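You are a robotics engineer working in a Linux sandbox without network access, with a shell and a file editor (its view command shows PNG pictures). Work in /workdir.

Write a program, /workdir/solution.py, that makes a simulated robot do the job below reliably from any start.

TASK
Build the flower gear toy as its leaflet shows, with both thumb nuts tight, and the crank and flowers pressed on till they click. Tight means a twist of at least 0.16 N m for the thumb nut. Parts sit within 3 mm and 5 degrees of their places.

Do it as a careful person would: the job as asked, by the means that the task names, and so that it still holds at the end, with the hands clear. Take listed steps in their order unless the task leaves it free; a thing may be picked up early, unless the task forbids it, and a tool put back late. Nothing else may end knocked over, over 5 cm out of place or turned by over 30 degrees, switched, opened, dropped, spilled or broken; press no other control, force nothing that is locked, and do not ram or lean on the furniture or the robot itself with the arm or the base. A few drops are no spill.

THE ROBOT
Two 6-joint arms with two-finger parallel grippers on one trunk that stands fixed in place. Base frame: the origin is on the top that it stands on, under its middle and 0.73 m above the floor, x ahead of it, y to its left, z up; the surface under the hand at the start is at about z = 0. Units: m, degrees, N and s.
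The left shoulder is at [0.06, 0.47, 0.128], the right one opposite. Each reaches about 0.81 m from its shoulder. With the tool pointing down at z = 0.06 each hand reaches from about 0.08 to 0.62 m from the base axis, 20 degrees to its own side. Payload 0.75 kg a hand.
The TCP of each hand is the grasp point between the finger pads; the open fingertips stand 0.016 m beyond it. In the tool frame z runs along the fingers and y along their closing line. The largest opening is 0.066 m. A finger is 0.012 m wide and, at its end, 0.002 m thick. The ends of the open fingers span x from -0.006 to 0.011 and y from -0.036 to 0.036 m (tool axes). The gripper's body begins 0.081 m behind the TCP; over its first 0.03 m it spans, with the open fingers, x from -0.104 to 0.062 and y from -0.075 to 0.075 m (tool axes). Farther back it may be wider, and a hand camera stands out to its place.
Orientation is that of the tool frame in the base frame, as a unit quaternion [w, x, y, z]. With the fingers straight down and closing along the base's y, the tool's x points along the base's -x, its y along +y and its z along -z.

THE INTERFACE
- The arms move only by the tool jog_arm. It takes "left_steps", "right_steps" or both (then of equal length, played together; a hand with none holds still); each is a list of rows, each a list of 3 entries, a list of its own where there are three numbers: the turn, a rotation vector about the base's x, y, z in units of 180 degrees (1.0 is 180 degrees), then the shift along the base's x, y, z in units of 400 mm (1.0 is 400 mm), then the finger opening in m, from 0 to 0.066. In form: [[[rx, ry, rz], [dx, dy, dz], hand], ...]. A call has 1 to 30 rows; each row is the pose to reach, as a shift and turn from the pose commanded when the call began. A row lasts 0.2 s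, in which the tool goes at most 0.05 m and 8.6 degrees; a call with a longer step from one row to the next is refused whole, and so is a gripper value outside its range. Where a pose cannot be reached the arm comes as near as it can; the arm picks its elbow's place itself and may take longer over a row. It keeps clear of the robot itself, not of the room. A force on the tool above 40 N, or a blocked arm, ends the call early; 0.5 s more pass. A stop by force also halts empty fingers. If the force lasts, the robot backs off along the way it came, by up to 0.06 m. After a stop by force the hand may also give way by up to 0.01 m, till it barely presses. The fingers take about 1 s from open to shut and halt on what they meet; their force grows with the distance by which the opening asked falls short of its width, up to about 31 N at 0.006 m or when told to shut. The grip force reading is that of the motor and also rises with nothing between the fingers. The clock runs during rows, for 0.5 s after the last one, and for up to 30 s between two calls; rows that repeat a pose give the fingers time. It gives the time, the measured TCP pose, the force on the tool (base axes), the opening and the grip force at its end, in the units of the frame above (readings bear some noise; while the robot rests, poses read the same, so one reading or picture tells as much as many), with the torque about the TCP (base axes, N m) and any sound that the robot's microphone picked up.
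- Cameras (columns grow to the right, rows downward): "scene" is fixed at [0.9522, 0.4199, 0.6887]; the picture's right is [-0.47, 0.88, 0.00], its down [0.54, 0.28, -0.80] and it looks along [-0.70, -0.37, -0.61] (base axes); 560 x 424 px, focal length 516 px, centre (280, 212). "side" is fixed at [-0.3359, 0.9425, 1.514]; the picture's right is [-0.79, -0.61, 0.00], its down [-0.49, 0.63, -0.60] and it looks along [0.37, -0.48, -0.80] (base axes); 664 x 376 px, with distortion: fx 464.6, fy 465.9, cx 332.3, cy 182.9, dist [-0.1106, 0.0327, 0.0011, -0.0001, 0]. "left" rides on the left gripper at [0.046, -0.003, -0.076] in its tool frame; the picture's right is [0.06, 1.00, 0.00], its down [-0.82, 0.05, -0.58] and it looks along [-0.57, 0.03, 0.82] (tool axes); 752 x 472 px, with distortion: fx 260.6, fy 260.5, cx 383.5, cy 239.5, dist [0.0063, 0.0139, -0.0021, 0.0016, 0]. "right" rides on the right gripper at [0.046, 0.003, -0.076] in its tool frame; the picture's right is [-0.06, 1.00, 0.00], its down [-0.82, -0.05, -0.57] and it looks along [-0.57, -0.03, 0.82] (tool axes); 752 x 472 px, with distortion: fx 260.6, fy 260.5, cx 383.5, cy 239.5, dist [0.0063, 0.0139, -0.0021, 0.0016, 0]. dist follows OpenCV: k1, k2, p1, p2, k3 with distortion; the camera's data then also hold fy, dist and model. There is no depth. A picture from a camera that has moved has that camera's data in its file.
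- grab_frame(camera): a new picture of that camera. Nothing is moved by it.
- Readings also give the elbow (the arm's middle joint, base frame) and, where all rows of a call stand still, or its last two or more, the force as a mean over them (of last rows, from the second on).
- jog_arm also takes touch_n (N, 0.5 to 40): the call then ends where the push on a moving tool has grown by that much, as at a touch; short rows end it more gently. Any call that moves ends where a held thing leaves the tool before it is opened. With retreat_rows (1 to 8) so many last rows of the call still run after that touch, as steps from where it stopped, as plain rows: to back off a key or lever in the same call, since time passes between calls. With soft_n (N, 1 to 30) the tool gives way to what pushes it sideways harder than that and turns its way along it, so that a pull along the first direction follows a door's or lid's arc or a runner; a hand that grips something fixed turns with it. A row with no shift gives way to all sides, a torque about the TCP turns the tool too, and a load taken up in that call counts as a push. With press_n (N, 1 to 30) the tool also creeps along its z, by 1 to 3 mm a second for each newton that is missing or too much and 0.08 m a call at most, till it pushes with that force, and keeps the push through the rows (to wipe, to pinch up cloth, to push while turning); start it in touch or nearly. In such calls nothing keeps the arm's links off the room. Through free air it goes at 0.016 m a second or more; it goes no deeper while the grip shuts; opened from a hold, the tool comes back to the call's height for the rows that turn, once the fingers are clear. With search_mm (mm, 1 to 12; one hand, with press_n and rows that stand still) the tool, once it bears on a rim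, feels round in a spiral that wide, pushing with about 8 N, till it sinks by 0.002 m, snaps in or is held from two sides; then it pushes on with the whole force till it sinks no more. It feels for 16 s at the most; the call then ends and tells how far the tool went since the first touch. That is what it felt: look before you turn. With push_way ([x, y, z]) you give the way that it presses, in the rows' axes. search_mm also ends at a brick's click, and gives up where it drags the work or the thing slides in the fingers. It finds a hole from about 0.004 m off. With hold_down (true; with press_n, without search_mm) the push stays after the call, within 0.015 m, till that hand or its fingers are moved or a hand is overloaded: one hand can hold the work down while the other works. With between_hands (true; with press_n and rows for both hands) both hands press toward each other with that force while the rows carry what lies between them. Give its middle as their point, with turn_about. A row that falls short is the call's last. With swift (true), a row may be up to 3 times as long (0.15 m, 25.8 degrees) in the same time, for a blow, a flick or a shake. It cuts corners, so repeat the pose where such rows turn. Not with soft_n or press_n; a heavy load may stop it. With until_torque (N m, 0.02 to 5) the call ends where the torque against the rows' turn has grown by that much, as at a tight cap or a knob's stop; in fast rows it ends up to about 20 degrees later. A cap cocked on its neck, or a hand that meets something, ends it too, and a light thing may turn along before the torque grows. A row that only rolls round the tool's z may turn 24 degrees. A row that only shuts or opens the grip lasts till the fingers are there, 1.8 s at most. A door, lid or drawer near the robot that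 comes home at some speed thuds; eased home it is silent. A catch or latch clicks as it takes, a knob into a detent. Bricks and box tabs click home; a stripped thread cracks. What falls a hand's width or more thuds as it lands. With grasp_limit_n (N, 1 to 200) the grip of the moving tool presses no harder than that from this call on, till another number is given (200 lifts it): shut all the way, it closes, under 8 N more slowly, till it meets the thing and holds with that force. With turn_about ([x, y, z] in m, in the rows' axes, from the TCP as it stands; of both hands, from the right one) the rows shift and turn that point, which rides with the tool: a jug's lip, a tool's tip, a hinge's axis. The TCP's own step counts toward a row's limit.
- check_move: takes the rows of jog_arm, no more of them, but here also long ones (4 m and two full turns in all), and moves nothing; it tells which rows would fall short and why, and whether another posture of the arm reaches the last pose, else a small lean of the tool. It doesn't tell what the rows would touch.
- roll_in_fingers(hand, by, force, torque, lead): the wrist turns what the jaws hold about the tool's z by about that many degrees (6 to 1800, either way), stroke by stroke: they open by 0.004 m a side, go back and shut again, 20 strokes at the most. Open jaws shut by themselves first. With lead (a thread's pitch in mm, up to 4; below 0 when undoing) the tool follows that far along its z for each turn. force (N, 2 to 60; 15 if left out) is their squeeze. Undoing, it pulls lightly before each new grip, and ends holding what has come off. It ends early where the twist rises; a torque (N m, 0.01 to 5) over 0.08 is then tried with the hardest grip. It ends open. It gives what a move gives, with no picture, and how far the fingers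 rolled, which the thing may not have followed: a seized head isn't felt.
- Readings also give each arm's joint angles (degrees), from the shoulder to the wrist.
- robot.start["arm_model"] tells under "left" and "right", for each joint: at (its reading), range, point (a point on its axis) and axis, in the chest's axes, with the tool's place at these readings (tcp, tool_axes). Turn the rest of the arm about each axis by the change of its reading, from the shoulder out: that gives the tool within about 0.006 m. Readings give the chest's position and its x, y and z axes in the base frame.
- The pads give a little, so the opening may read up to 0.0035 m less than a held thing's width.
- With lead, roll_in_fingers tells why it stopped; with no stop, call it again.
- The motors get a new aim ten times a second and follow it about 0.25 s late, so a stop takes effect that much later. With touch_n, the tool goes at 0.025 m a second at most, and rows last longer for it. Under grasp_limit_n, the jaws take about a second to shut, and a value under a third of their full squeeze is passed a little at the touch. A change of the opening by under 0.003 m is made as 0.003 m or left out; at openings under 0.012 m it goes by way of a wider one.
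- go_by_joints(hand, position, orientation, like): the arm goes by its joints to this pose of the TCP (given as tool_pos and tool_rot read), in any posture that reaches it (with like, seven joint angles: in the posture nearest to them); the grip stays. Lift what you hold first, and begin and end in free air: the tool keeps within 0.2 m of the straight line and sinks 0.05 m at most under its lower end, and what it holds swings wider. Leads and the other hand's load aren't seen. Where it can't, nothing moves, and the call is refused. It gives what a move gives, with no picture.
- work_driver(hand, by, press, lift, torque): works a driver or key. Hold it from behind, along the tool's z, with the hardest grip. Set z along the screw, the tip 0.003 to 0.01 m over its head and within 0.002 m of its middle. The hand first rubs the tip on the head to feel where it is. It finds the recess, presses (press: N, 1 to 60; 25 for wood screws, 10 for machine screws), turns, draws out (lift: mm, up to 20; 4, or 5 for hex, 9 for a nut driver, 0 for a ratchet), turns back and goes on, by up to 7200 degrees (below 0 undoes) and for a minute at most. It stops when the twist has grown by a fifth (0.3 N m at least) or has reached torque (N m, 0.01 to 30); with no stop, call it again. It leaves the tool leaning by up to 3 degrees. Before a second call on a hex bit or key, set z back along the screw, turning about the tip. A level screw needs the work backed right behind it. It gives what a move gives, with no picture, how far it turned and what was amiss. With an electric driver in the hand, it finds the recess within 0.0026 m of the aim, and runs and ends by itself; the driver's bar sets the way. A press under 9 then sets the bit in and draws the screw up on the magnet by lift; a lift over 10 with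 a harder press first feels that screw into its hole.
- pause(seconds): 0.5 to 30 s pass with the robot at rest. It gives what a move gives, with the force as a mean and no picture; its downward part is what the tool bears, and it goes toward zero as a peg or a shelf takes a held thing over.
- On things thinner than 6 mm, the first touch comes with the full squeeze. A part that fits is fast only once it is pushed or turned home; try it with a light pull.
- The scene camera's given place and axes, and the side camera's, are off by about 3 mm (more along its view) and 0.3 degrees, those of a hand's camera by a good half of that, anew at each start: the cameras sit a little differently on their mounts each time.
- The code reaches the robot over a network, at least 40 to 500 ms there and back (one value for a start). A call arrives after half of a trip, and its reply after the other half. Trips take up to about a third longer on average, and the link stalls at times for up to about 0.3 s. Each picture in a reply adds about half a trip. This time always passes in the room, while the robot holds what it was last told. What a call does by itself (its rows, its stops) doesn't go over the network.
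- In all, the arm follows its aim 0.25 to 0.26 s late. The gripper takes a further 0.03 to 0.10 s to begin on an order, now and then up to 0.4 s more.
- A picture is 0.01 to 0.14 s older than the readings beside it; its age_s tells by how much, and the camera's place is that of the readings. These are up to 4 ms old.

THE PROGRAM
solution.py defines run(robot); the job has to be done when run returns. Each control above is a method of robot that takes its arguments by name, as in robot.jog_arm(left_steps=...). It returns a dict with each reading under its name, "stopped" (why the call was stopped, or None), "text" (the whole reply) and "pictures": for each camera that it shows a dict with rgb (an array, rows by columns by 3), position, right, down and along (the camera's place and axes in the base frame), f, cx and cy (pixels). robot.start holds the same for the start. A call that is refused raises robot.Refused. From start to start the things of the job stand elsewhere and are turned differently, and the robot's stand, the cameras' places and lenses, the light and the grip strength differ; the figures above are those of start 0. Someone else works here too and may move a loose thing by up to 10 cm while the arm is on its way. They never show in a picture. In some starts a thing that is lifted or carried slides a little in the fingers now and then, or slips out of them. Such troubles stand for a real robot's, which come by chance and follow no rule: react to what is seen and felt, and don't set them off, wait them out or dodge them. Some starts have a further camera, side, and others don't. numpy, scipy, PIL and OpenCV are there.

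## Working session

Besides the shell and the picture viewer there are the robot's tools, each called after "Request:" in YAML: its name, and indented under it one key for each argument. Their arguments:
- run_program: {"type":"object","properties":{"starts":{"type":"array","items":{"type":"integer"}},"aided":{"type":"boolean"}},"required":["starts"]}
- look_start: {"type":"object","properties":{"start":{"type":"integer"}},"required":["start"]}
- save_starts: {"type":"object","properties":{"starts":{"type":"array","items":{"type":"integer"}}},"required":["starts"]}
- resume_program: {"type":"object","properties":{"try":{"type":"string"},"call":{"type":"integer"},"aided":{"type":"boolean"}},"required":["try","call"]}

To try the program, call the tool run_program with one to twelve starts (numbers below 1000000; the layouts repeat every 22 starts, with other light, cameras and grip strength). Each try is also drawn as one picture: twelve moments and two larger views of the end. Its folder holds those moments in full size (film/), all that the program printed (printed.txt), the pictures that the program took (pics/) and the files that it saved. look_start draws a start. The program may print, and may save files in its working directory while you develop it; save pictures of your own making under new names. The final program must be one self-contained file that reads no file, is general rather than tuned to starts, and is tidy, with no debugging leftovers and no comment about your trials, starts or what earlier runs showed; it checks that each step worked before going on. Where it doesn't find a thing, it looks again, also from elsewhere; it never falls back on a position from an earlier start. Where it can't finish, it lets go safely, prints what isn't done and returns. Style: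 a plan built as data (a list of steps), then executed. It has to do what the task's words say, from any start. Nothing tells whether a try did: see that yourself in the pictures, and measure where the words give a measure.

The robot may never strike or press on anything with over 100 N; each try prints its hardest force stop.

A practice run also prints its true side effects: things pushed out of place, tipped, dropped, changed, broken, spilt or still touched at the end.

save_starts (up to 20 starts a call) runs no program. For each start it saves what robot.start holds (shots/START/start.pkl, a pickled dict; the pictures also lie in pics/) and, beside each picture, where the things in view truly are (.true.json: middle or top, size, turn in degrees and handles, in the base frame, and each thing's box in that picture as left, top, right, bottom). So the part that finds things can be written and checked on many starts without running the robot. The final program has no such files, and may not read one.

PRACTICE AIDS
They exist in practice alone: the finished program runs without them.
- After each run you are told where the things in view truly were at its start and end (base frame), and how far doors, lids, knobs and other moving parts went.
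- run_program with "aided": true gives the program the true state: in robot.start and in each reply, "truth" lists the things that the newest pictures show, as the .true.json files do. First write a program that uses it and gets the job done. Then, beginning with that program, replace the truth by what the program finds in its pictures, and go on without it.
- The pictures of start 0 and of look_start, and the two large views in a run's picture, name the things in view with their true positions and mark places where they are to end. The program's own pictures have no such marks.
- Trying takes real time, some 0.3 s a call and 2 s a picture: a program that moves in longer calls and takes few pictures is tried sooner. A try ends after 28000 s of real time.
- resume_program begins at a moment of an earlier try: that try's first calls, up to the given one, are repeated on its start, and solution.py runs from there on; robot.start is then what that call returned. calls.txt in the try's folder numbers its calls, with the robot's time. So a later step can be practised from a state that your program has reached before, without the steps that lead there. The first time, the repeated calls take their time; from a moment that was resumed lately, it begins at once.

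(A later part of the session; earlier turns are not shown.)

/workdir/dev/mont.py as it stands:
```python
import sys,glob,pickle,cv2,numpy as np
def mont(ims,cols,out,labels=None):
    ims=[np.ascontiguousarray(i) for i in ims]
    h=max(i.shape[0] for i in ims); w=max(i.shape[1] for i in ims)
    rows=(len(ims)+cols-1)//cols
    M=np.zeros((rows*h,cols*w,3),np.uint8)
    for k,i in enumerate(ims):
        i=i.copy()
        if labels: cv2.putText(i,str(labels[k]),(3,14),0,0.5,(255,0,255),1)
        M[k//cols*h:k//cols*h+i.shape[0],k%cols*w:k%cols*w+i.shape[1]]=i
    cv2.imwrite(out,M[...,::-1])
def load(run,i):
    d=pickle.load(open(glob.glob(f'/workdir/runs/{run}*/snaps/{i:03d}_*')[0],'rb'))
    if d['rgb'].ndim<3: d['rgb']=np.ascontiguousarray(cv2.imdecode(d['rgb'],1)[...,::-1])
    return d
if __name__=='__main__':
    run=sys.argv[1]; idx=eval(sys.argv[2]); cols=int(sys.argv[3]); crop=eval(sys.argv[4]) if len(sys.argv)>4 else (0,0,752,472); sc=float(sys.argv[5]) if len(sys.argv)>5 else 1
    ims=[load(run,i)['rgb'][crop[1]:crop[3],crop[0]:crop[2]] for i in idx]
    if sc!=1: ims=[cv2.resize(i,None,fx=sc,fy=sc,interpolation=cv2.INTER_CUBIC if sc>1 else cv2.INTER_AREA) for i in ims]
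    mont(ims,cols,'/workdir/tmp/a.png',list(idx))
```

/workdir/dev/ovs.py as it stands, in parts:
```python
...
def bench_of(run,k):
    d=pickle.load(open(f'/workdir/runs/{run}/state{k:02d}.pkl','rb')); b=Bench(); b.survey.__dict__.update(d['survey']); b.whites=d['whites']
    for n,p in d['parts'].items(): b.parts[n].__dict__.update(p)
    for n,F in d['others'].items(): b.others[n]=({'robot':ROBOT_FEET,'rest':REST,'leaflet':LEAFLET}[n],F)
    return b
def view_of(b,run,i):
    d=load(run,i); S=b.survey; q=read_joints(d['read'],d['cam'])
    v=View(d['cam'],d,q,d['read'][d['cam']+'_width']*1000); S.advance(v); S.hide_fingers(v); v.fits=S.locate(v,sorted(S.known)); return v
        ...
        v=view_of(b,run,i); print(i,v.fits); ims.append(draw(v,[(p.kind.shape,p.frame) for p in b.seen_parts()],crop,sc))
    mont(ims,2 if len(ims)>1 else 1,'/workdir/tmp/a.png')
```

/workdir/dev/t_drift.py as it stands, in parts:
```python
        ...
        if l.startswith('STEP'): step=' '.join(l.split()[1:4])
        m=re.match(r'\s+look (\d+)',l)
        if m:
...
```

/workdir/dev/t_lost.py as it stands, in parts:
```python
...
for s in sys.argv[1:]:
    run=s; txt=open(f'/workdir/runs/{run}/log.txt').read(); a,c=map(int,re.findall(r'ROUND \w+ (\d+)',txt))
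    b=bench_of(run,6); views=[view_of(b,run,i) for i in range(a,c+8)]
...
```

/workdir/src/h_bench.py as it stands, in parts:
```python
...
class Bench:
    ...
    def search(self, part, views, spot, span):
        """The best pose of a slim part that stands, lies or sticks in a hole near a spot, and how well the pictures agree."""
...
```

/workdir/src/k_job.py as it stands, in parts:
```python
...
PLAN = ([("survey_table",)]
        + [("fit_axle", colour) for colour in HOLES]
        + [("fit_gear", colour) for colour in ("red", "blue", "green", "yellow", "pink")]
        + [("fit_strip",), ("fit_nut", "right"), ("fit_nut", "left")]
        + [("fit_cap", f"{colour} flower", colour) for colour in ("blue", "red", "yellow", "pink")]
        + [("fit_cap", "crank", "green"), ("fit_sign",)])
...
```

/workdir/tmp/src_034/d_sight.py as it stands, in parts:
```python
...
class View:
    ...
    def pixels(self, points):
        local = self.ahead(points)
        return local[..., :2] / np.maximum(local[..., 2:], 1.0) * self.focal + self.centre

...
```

```bash
cd /workdir; cat src/d_sight.py; sed -n 95,178p src/a_geom.py; for f in 031_start47 034_start58 040_start111; do grep -B5 -m1 "left the tool" runs/$f/log.txt | cut -c1-140; done
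```

```text
from c_things import *


# ---------------------------------------------------------------- pictures

def reported_pose(picture):
    axes = np.column_stack([picture["right"], picture["down"], picture["along"]])
    return pose(np.array(picture["position"]) * 1000, Rotation.from_matrix(axes).as_matrix())


class View:
    """A hand camera's picture, freed of distortion, with the camera's pose."""

    def __init__(self, hand, picture, joints, width):
        self.hand, self.joints, self.width = hand, joints, width
        self.focal = np.array([picture["f"], picture.get("fy", picture["f"])])
        self.centre = np.array([picture["cx"], picture["cy"]])
        lens = np.array([[self.focal[0], 0, self.centre[0]], [0, self.focal[1], self.centre[1]], [0, 0, 1]])
        self.size = np.array(picture["rgb"].shape[1::-1])
        maps = cv2.initUndistortRectifyMap(lens, np.array(picture.get("dist", [0.0] * 5)), None, lens,
                                           tuple(self.size), cv2.CV_32FC1)
        self.rgb = cv2.GaussianBlur(cv2.remap(picture["rgb"], *maps, cv2.INTER_CUBIC), (0, 0), 0.6)
        inside = cv2.remap(np.ones(self.rgb.shape[:2], np.uint8), *maps, cv2.INTER_NEAREST)
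        self.blind = 1 - cv2.erode(inside, np.ones((5, 5)), borderValue=0)
        self.pose, self.masks = reported_pose(picture), {}

    @property
    def eye(self):
        return self.pose[:3, 3]

    def ahead(self, points):
        return (points - self.eye) @ self.pose[:3, :3]

    def pixels(self, points):
        local = self.ahead(points)
        return local[..., :2] / np.maximum(local[..., 2:], 1.0) * self.focal + self.centre

    def rays(self, pixels):
        flat = (np.asarray(pixels, float) - self.centre) / self.focal
        return unit(np.concatenate([flat, np.ones_like(flat[..., :1])], -1) @ self.pose[:3, :3].T)

    def on_level(self, pixels, z):
        rays = self.rays(pixels)
        return self.eye + rays * ((z - self.eye[2]) / np.minimum(rays[..., 2:], -1e-3))

    def shows(self, points, blind=None):
        at = self.pixels(np.atleast_2d(points))[None]
        return sampled(self.blind if blind is None else blind, at, cv2.INTER_NEAREST, 1)[0] == 0

    def paint(self, mask, corners, value=1, origin=(0, 0)):
        """Fills the outline of a convex body, given by its corners."""
        corners = corners[self.ahead(corners)[:, 2] > 8]
        if len(corners) > 2:
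            at = np.round(np.clip(self.pixels(corners) - origin, -5000, 5000) * 16).astype(np.int32)
            cv2.fillConvexPoly(mask, cv2.convexHull(at), value, shift=4)


def sampled(image, pixels, method=cv2.INTER_LINEAR, outside=0):
    pixels = np.clip(pixels, -1e4, 1e4).astype(np.float32)
    return cv2.remap(image, pixels[..., 0], pixels[..., 1], method, borderValue=outside)


class Edges:
    """Model edge points matched to the steps that a picture shows across them.

    A one-channel image has to fall outward; in a colour image any step counts."""

    def __init__(self, view, image, points, ways, reach, least=4.0, blind=None):
        blind = view.blind if blind is None else blind
        self.view = view
        self.open = view.shows(points, blind) if len(points) else np.zeros(0, bool)
        self.found = self.open.copy()
        self.pixels, self.normals = np.zeros((2, len(points), 2))
        self.offsets, self.strength = np.zeros((2, len(points)))
        if not self.open.any():
            return
        at = view.pixels(points[self.open])
        tangents = unit(view.pixels(points[self.open] + 0.01 * ways[self.open]) - at)
        normals = np.c_[-tangents[:, 1], tangents[:, 0]]
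        steps = np.arange(-np.ceil(reach) - 1, np.ceil(reach) + 1.1, 0.5)
        lines = at[:, None] + steps[:, None] * normals[:, None]
        profile = np.mean([sampled(image, lines + side * tangents[:, None]) for side in (-0.8, 0, 0.8)], 0, np.float32)
        fall = profile[:, :-2] - profile[:, 2:]
        fall = np.linalg.norm(fall, axis=2) if fall.ndim == 3 else fall
        fall[sampled(blind, lines[:, 1:-1], cv2.INTER_NEAREST, 1) > 0] = np.nan
        before, here, after = fall[:, :-2], fall[:, 1:-1], fall[:, 2:]
        peaks = (here >= before) & (here >= after) & (here > least)
        best = np.argmax(np.where(peaks, here * np.exp(-0.5 * (steps[2:-2] / reach) ** 2), 0), 1)
        rows = np.arange(len(at))
        before, here, after = (np.nan_to_num(a[rows, best]) for a in (before, here, after))
        offsets = steps[best + 2] + 0.25 * (before - after) / np.minimum(before - 2 * here + after, -1e-6)
        self.found[self.open] = peaks[rows, best]
        self.offsets[self.open], self.strength[self.open] = offsets, here
        self.pixels[self.open], self.normals[self.open] = at + offsets[:, None] * normals, normals

    def share(self, within=1.0):
        return float((self.found & (np.abs(self.offsets) < within)).sum() / max(self.open.sum(), 1))

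    def misfit(self, points):
        """For the matched points: the gaps to the picture's edges, and how a shift of each closes them."""
        points, normals = points[self.found], self.normals[self.found] * self.view.focal
        local = self.view.ahead(points)
        gaps = ((self.pixels[self.found] - self.view.pixels(points)) * self.normals[self.found]).sum(1)
        slope = np.c_[normals, -(normals * local[:, :2]).sum(1) / local[:, 2]] / local[:, 2:]
        return gaps, slope @ self.view.pose[:3, :3].T, points


def twist_slope(slope, points, about):
    return np.c_[slope, np.cross(points - about, slope)]


def robust_weights(gaps, scale):
    return 1 / (1 + (gaps / scale) ** 2) ** 2 / scale ** 2


def shrinking(reach, last=2.0):
    reaches = [last, last]
    while reaches[0] < reach:
        reaches.insert(0, reaches[0] * 1.7)
    return reaches


def lifted(outline, z):
    return np.c_[outline, np.full(len(outline), float(z))]


def along_outline(outline, step):
    """Evenly spaced points of a closed outline, their directions and their sides' numbers."""
    sides = np.roll(outline, -1, 0) - outline
    ends = np.cumsum(np.linalg.norm(sides, axis=1))
    count = max(int(ends[-1] / step), 10)
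    at = (np.arange(count) + 0.5) * ends[-1] / count
    side = np.searchsorted(ends, at)
    ways = unit(sides)[side]
    return outline[side] + sides[side] - ways * (ends[side] - at)[:, None], ways, side


Prism = namedtuple("Prism", "outline bottom top tapers white", defaults=((1.0, 1.0), False))


class Shape:
    """A solid of convex prisms along z, with the rims of its holes (outline, z, facing)."""

    def __init__(self, prisms, rims=(), step=1.0):
        self.corners, self.white = [], [prism.white for prism in prisms]
        planes, self.first, points, ways, faces = [], [], [], [], []
        for outline, bottom, top, tapers, _ in prisms:
            first, sides, centre = len(planes), len(outline), outline.mean(0)
            low, high = (lifted(centre + (outline - centre) * taper, z) for taper, z in zip(tapers, (bottom, top)))
            self.corners.append(np.r_[low, high])
            self.first.append(first)
            outward = unit(np.cross(np.roll(low, -1, 0) - low, high - low))
            planes += list(np.c_[outward, (outward * low).sum(1)]) + [[0, 0, -1, -bottom], [0, 0, 1, top]]
            for ring, cap, sense in ((low, sides, -1), (high, sides + 1, 1)):
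                at, way, side = along_outline(ring[:, :2], step)
                points.append(lifted(at, ring[0, 2]))
                ways.append(lifted(way, 0) * sense)
                faces.append(np.c_[np.full(len(side), cap), side] + first)
            count = max(int((top - bottom) / step), 1)
            for share in (np.arange(count) + 0.5) / count:
                points.append(low + share * (high - low))
                ways.append(unit(high - low))
                faces.append(np.c_[np.roll(np.arange(sides), 1), np.arange(sides)] + first)
        self.planes, self.points = np.array(planes, float), np.concatenate(self.corners)
        self.low, self.high = self.points.min(0), self.points.max(0)
        self.middle = (self.low + self.high) / 2
        self.radius = np.linalg.norm(self.points - self.middle, axis=1).max()
        points, ways, faces = map(np.concatenate, (points, ways, faces))
        beside = self.planes[faces[:, 1], :3] + self.planes[faces[:, 0], :3] * np.where(ways[:, 2:] == 0, -1, 1)
        bare = self.depths(points + 0.02 * beside) < 0
        self.edge_points, self.edge_ways, self.edge_faces = points[bare], ways[bare], faces[bare]
        self.rims = [(lifted(at, z), lifted(way, 0) * -facing, facing)
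                     for outline, z, facing in rims for at, way, _ in [along_outline(outline, step)]]

    def depths(self, points):
        """How deep each point lies in the solid; below zero outside it."""
        heights = points @ self.planes[:, :3].T - self.planes[:, 3]
        return -np.maximum.reduceat(heights, self.first, axis=1).min(1)

    def first_hit(self, eye, points):
        """Where the rays from the eye enter the solid: 1 at the point, infinity for a miss."""
        slope = (points - eye) @ self.planes[:, :3].T
        slope[np.abs(slope) < 1e-9] = 1e-9
        at = (self.planes[:, 3] - self.planes[:, :3] @ eye) / slope
        enter = np.maximum.reduceat(np.where(slope < 0, at, -np.inf), self.first, axis=1)
        leave = np.minimum.reduceat(np.where(slope > 0, at, np.inf), self.first, axis=1)
        return np.where((enter < leave) & (leave > 0), enter, np.inf).min(1)

    def edges(self, eye):
        """The edge points seen from the eye, their directions, and which of them bound the silhouette."""
        facing = (self.planes[:, :3] @ eye > self.planes[:, 3])[self.edge_faces]
        upright = self.edge_ways[:, 2] != 0
        keep = np.where(upright, facing[:, 0] != facing[:, 1], facing.any(1))
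        points = [self.edge_points[keep]]
        ways = [(self.edge_ways * np.where(facing[:, 0], 1, -1)[:, None])[keep]]
        for at, way, side in self.rims:
            if (eye[2] - at[0, 2]) * side > 0:
                points.append(at)
                ways.append(way)
        points, ways = np.concatenate(points), np.concatenate(ways)
        distance = np.linalg.norm(points - eye, axis=1)
        hit = self.first_hit(eye, points + 0.05 * unit(np.cross(points - eye, ways)))
        seen = hit > 1 - 0.6 / distance
        return points[seen], ways[seen], np.isinf(hit[seen])
  plan 5.0 1 legs, checks 2
 leg left hold 14.0 from [424.83 408.39  16.04] tilt19 yaw-3 to [305.23  81.72  24.  ] tilt9 yaw-26 (27.0, 22.0)
  look 49 {} -1
  before 0.62 [ 1.11  0.13  1.39 -0.41 -1.53  0.06]
  grasp [ 0.77 -0.91 -0.88  0.01  0.35  0.16] width 13.0 14.0
   >> 146 jog_arm stopped in row 6 (left hand): the held thing left the tool; the commanded pose is now the measured one
  plan 7.1 1 legs, checks 2
 leg left hold 27.0 from [165.09  -1.61   0.52] tilt0 yaw-74 to [286.28 115.97  44.4 ] tilt0 yaw-29 (40.0, 35.0)
  look 112 {'base': True} 0.1
  before 0.76 [ 0.02  0.42  0.02 -0.81 -0.12 -0.32]
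  grasp [-0.25  0.09  0.61  0.22  0.13  0.15] width 24.9 27.0
   >> 457 jog_arm stopped in row 5 (left hand): the held thing left the tool; the commanded pose is now the measured one
  plan 6.6 1 legs, checks 6
 leg right hold 30.0 from [395.79 -12.92  14.  ] tilt0 yaw89 to [297.   -37.25  37.  ] tilt0 yaw86 (43.0, 38.0)
  look 86 {'base': True, 'gear b': True, 'strip': True} 7.9
  before 0.90 [ 0.01 -0.05  0.31 -0.   -0.28 -0.01]
  grasp [ 0.29 -0.5  -1.02 -0.12 -0.06 -0.  ] width 29.4 30.0
   >> 269 jog_arm stopped in row 7 (right hand): the held thing left the tool; the commanded pose is now the measured one
```

```bash
cd /workdir/dev; cat ovs.py; cat > t_lost2.py <<'EOF'
from ovs import *
import re
from mont import mont
cases=[('043_start137',3,range(106,109),(153,278,2)),('043_start136',2,None,(223,319,20)),('043_start138',5,None,(206,200,20))]
ims=[]
for run,st,idx,spot in cases:
    txt=open(f'/workdir/runs/{run}/log.txt').read()
    if idx is None:
        name=PLAN[st][1]; a=int(re.search(r'DROP %s axle.*?look (\d+)'%name,txt,re.S).group(1)); idx=range(a+8,a+11)
        looks=re.findall(r'look (\d+)',txt[txt.index('DROP %s axle'%name):].split('fallen')[0]); idx=list(map(int,looks[-3:]))
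    b=bench_of(run,st)
    for i in idx:
        v=view_of(b,run,i); x,y=v.pixels(np.array(spot,float)).astype(int)
        im=np.pad(v.rgb,((100,100),(100,100),(0,0)))[y+40:y+160,x+30:x+170]; ims.append(cv2.resize(im,None,fx=3,fy=3,interpolation=cv2.INTER_CUBIC))
mont(ims,3,'/workdir/tmp/a.png')
EOF
python3 t_lost2.py; grep -A14 "DROP pink" ../runs/043_start138/log.txt | cut -c1-200
```

```text
"""python3 ovs.py RUN STATE snap[,snap] [crop] [scale]: overlays known parts and fixtures"""
import sys,pickle; sys.path.insert(0,'/workdir/src')
from k_job import *
from mont import load,mont
np.set_printoptions(precision=2,suppress=True,linewidth=200)
def bench_of(run,k):
    d=pickle.load(open(f'/workdir/runs/{run}/state{k:02d}.pkl','rb')); b=Bench(); b.survey.__dict__.update(d['survey']); b.whites=d['whites']
    for n,p in d['parts'].items(): b.parts[n].__dict__.update(p)
    for n,F in d['others'].items(): b.others[n]=({'robot':ROBOT_FEET,'rest':REST,'leaflet':LEAFLET}[n],F)
    return b
def view_of(b,run,i):
    d=load(run,i); S=b.survey; q=read_joints(d['read'],d['cam'])
    v=View(d['cam'],d,q,d['read'][d['cam']+'_width']*1000); S.advance(v); S.hide_fingers(v); v.fits=S.locate(v,sorted(S.known)); return v
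def draw(v,things,crop,sc):
    im=cv2.resize(v.rgb[crop[1]:crop[3],crop[0]:crop[2]],None,fx=sc,fy=sc,interpolation=cv2.INTER_CUBIC)
    for shape,F in things:
        p=placed(F,shape.edges(placed(inverse(F),v.eye))[0]); p=p[v.ahead(p)[:,2]>10]
        for q in v.pixels(p):
            if np.abs(q).max()<3000: cv2.circle(im,tuple(np.round((q-crop[:2]+0.5)*sc-0.5).astype(int)),0,(0,255,0),-1)
    return im
if __name__=='__main__':
    run=sys.argv[1]; b=bench_of(run,int(sys.argv[2])); crop=eval(sys.argv[4]) if len(sys.argv)>4 else (0,0,752,472); sc=float(sys.argv[5]) if len(sys.argv)>5 else 1.5
    ims=[]
    for i in eval('['+sys.argv[3]+']'):
        v=view_of(b,run,i); print(i,v.fits); ims.append(draw(v,[(p.kind.shape,p.frame) for p in b.seen_parts()],crop,sc))
    mont(ims,2 if len(ims)>1 else 1,'/workdir/tmp/a.png')
DROP pink axle [215.88 213.91  31.07]
TROUBLE fit_axle ('pink',) call 606 dropped on purpose 
  look 210 {'gear b': False, 'base': True, 'strip': True, 'flower': True} 0.8
  look 211 {'gear b': True, 'strip': True} 4.2
  look 212 {'base': True, 'gear b': True, 'strip': True} 7.2
  look 213 {'base': True, 'flower': True, 'gear b': True, 'strip': True} 2.4
  base again {'base': True, 'gear board': True}
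  look 214 {'base': True, 'gear b': True} 0.3
  look 215 {'base': True, 'gear b': True} 8.0
  look 216 {'base': True, 'gear b': True, 'strip': True} 17.2
  look 217 {'base': True, 'gear b': True} 4.2
  look 218 {'base': True, 'gear b': True} 17.3
  look 219 {'base': True, 'flower': True, 'gear b': True, 'strip': True} 16.1
  look 220 {'gear b': True, 'strip': True} 11.7
  fallen [216.4 214.2  17. ] [(np.float64(0.13), array([184., 188.,   4.]), 86), (np.float64(0.1), array([182., 192.,  15.]), 1), (np.float64(0.1), array([180., 238.,   0.]), 89)]Traceback (most recent call last):
  File "/workdir/dev/t_lost2.py", line 14, in <module>
    im=np.pad(v.rgb,((100,100),(100,100),(0,0)))[y+40:y+160,x+30:x+170]; ims.append(cv2.resize(im,None,fx=3,fy=3,interpolation=cv2.INTER_CUBIC))
                                                                                    ~~~~~~~~~~^^^^^^^^^^^^^^^^^^^^^^^^^^^^^^^^^^^^^^^^^^^^^^^^^
cv2.error: OpenCV(4.12.0) /io/opencv/modules/imgproc/src/resize.cpp:4208: error: (-215:Assertion failed) !ssize.empty() in function 'resize'
```

View /workdir/tmp/a.png

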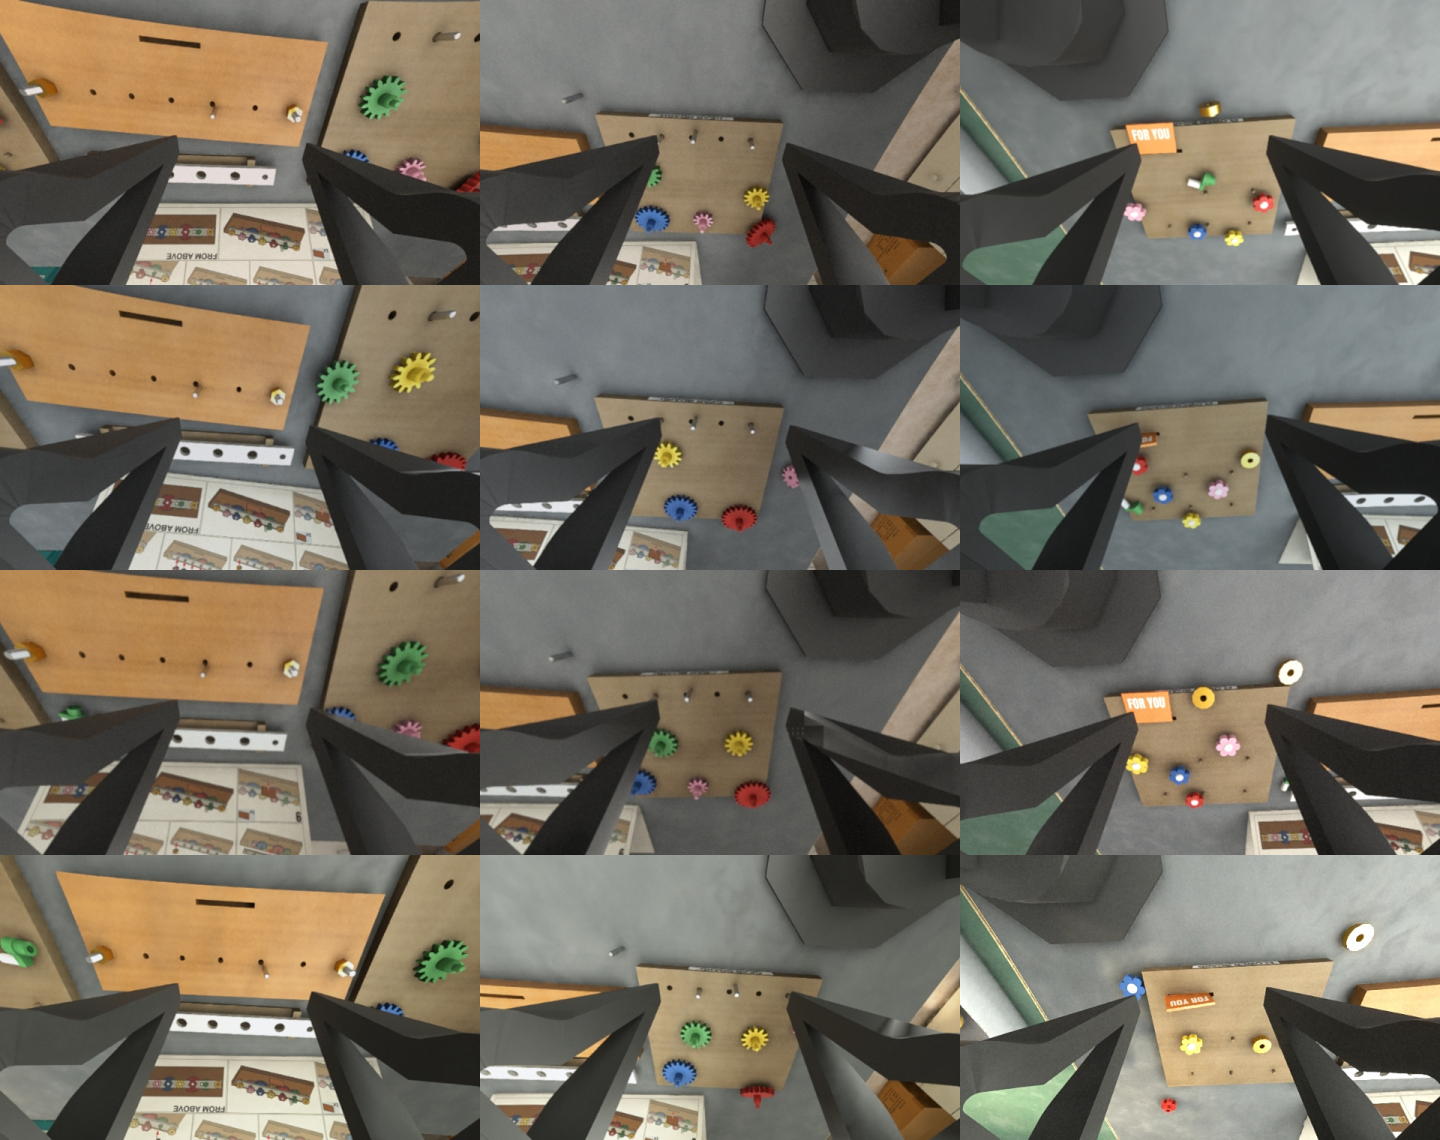

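```bash
cd /workdir/dev; sed -i 's/x,y=v.pixels(np.array(spot,float)).astype(int)/x,y=np.clip(v.pixels(np.array(spot,float)),0,[751,471]).astype(int); print(i,x,y,v.eye,v.fits)/' t_lost2.py; python3 t_lost2.py; grep -E "fallen" ../runs/043_start138/log.txt | tail -42 | head -8 | sed 's/np.float64//g; s/array//g' | cut -c1-200
```

```text
106 721 0 [242.3   57.81 268.76] {'base': True, 'flower board': True, 'gear board': True, 'strip': True}
107 751 0 [294.78 146.75 255.73] {'base': True, 'gear board': True, 'strip': True}
108 509 0 [231.97 197.24 269.41] {'base': True, 'gear board': True, 'strip': True}
71 415 99 [274.13 334.07 146.96] {'gear board': True}
72 393 183 [165.26 398.26 146.26] {'flower board': False, 'gear board': True, 'strip': True, 'base': True}
73 332 132 [168.63 271.6  146.87] {'gear board': True}
218 401 165 [294.41 214.8  150.64] {'base': True, 'gear board': True}
219 351 157 [176.45 281.18 149.6 ] {'gear board': False, 'flower board': True, 'strip': True, 'base': True}
220 382 120 [176.37 145.18 149.77] {'gear board': False, 'strip': True, 'base': True}
  fallen [216.4 214.2  17. ] [((0.13), ([184., 188.,   4.]), 86), ((0.1), ([182., 192.,  15.]), 1), ((0.1), ([180., 238.,   0.]), 89)]
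  fallen [296.4 214.2  17. ] [((0.1), ([335., 230.,  20.]), 92), ((0.08), ([335., 220.,  20.]), 96), ((0.07), ([335., 238.,  22.]), 92)]
  fallen [256.4  283.48  17.  ] [((0.13), ([207., 290.,  22.]), 6), ((0.07), ([209., 251.,  27.]), 10), ((0.06), ([256., 262.,  21.]), 92)]
  fallen [176.4  283.48  17.  ] [((0.13), ([177., 239.,   5.]), 88), ((0.13), ([175., 258.,   3.]), 84), ((0.12), ([177., 251.,   3.]), 83)]
  fallen [136.4 214.2  17. ] [((0.15), ([178., 209.,   2.]), 89), ((0.14), ([179., 193.,   2.]), 86), ((0.13), ([181., 188.,   3.]), 90)]
  fallen [176.4  144.92  17.  ] [((0.2), ([181., 185.,   1.]), 90), ((0.15), ([207., 110.,   4.]), 94), ((0.14), ([204., 126.,   2.]), 94)]
  fallen [256.4  144.92  17.  ] [((0.31), ([279., 132.,  41.]), 2), ((0.24), ([286., 124.,  41.]), 6), ((0.23), ([286., 123.,  39.]), 7)]
  fallen [216.4 214.2  17. ] [((0.12), ([208., 248.,  24.]), 5), ((0.1), ([180., 241.,   2.]), 86), ((0.09), ([182., 192.,  18.]), 2)]
```

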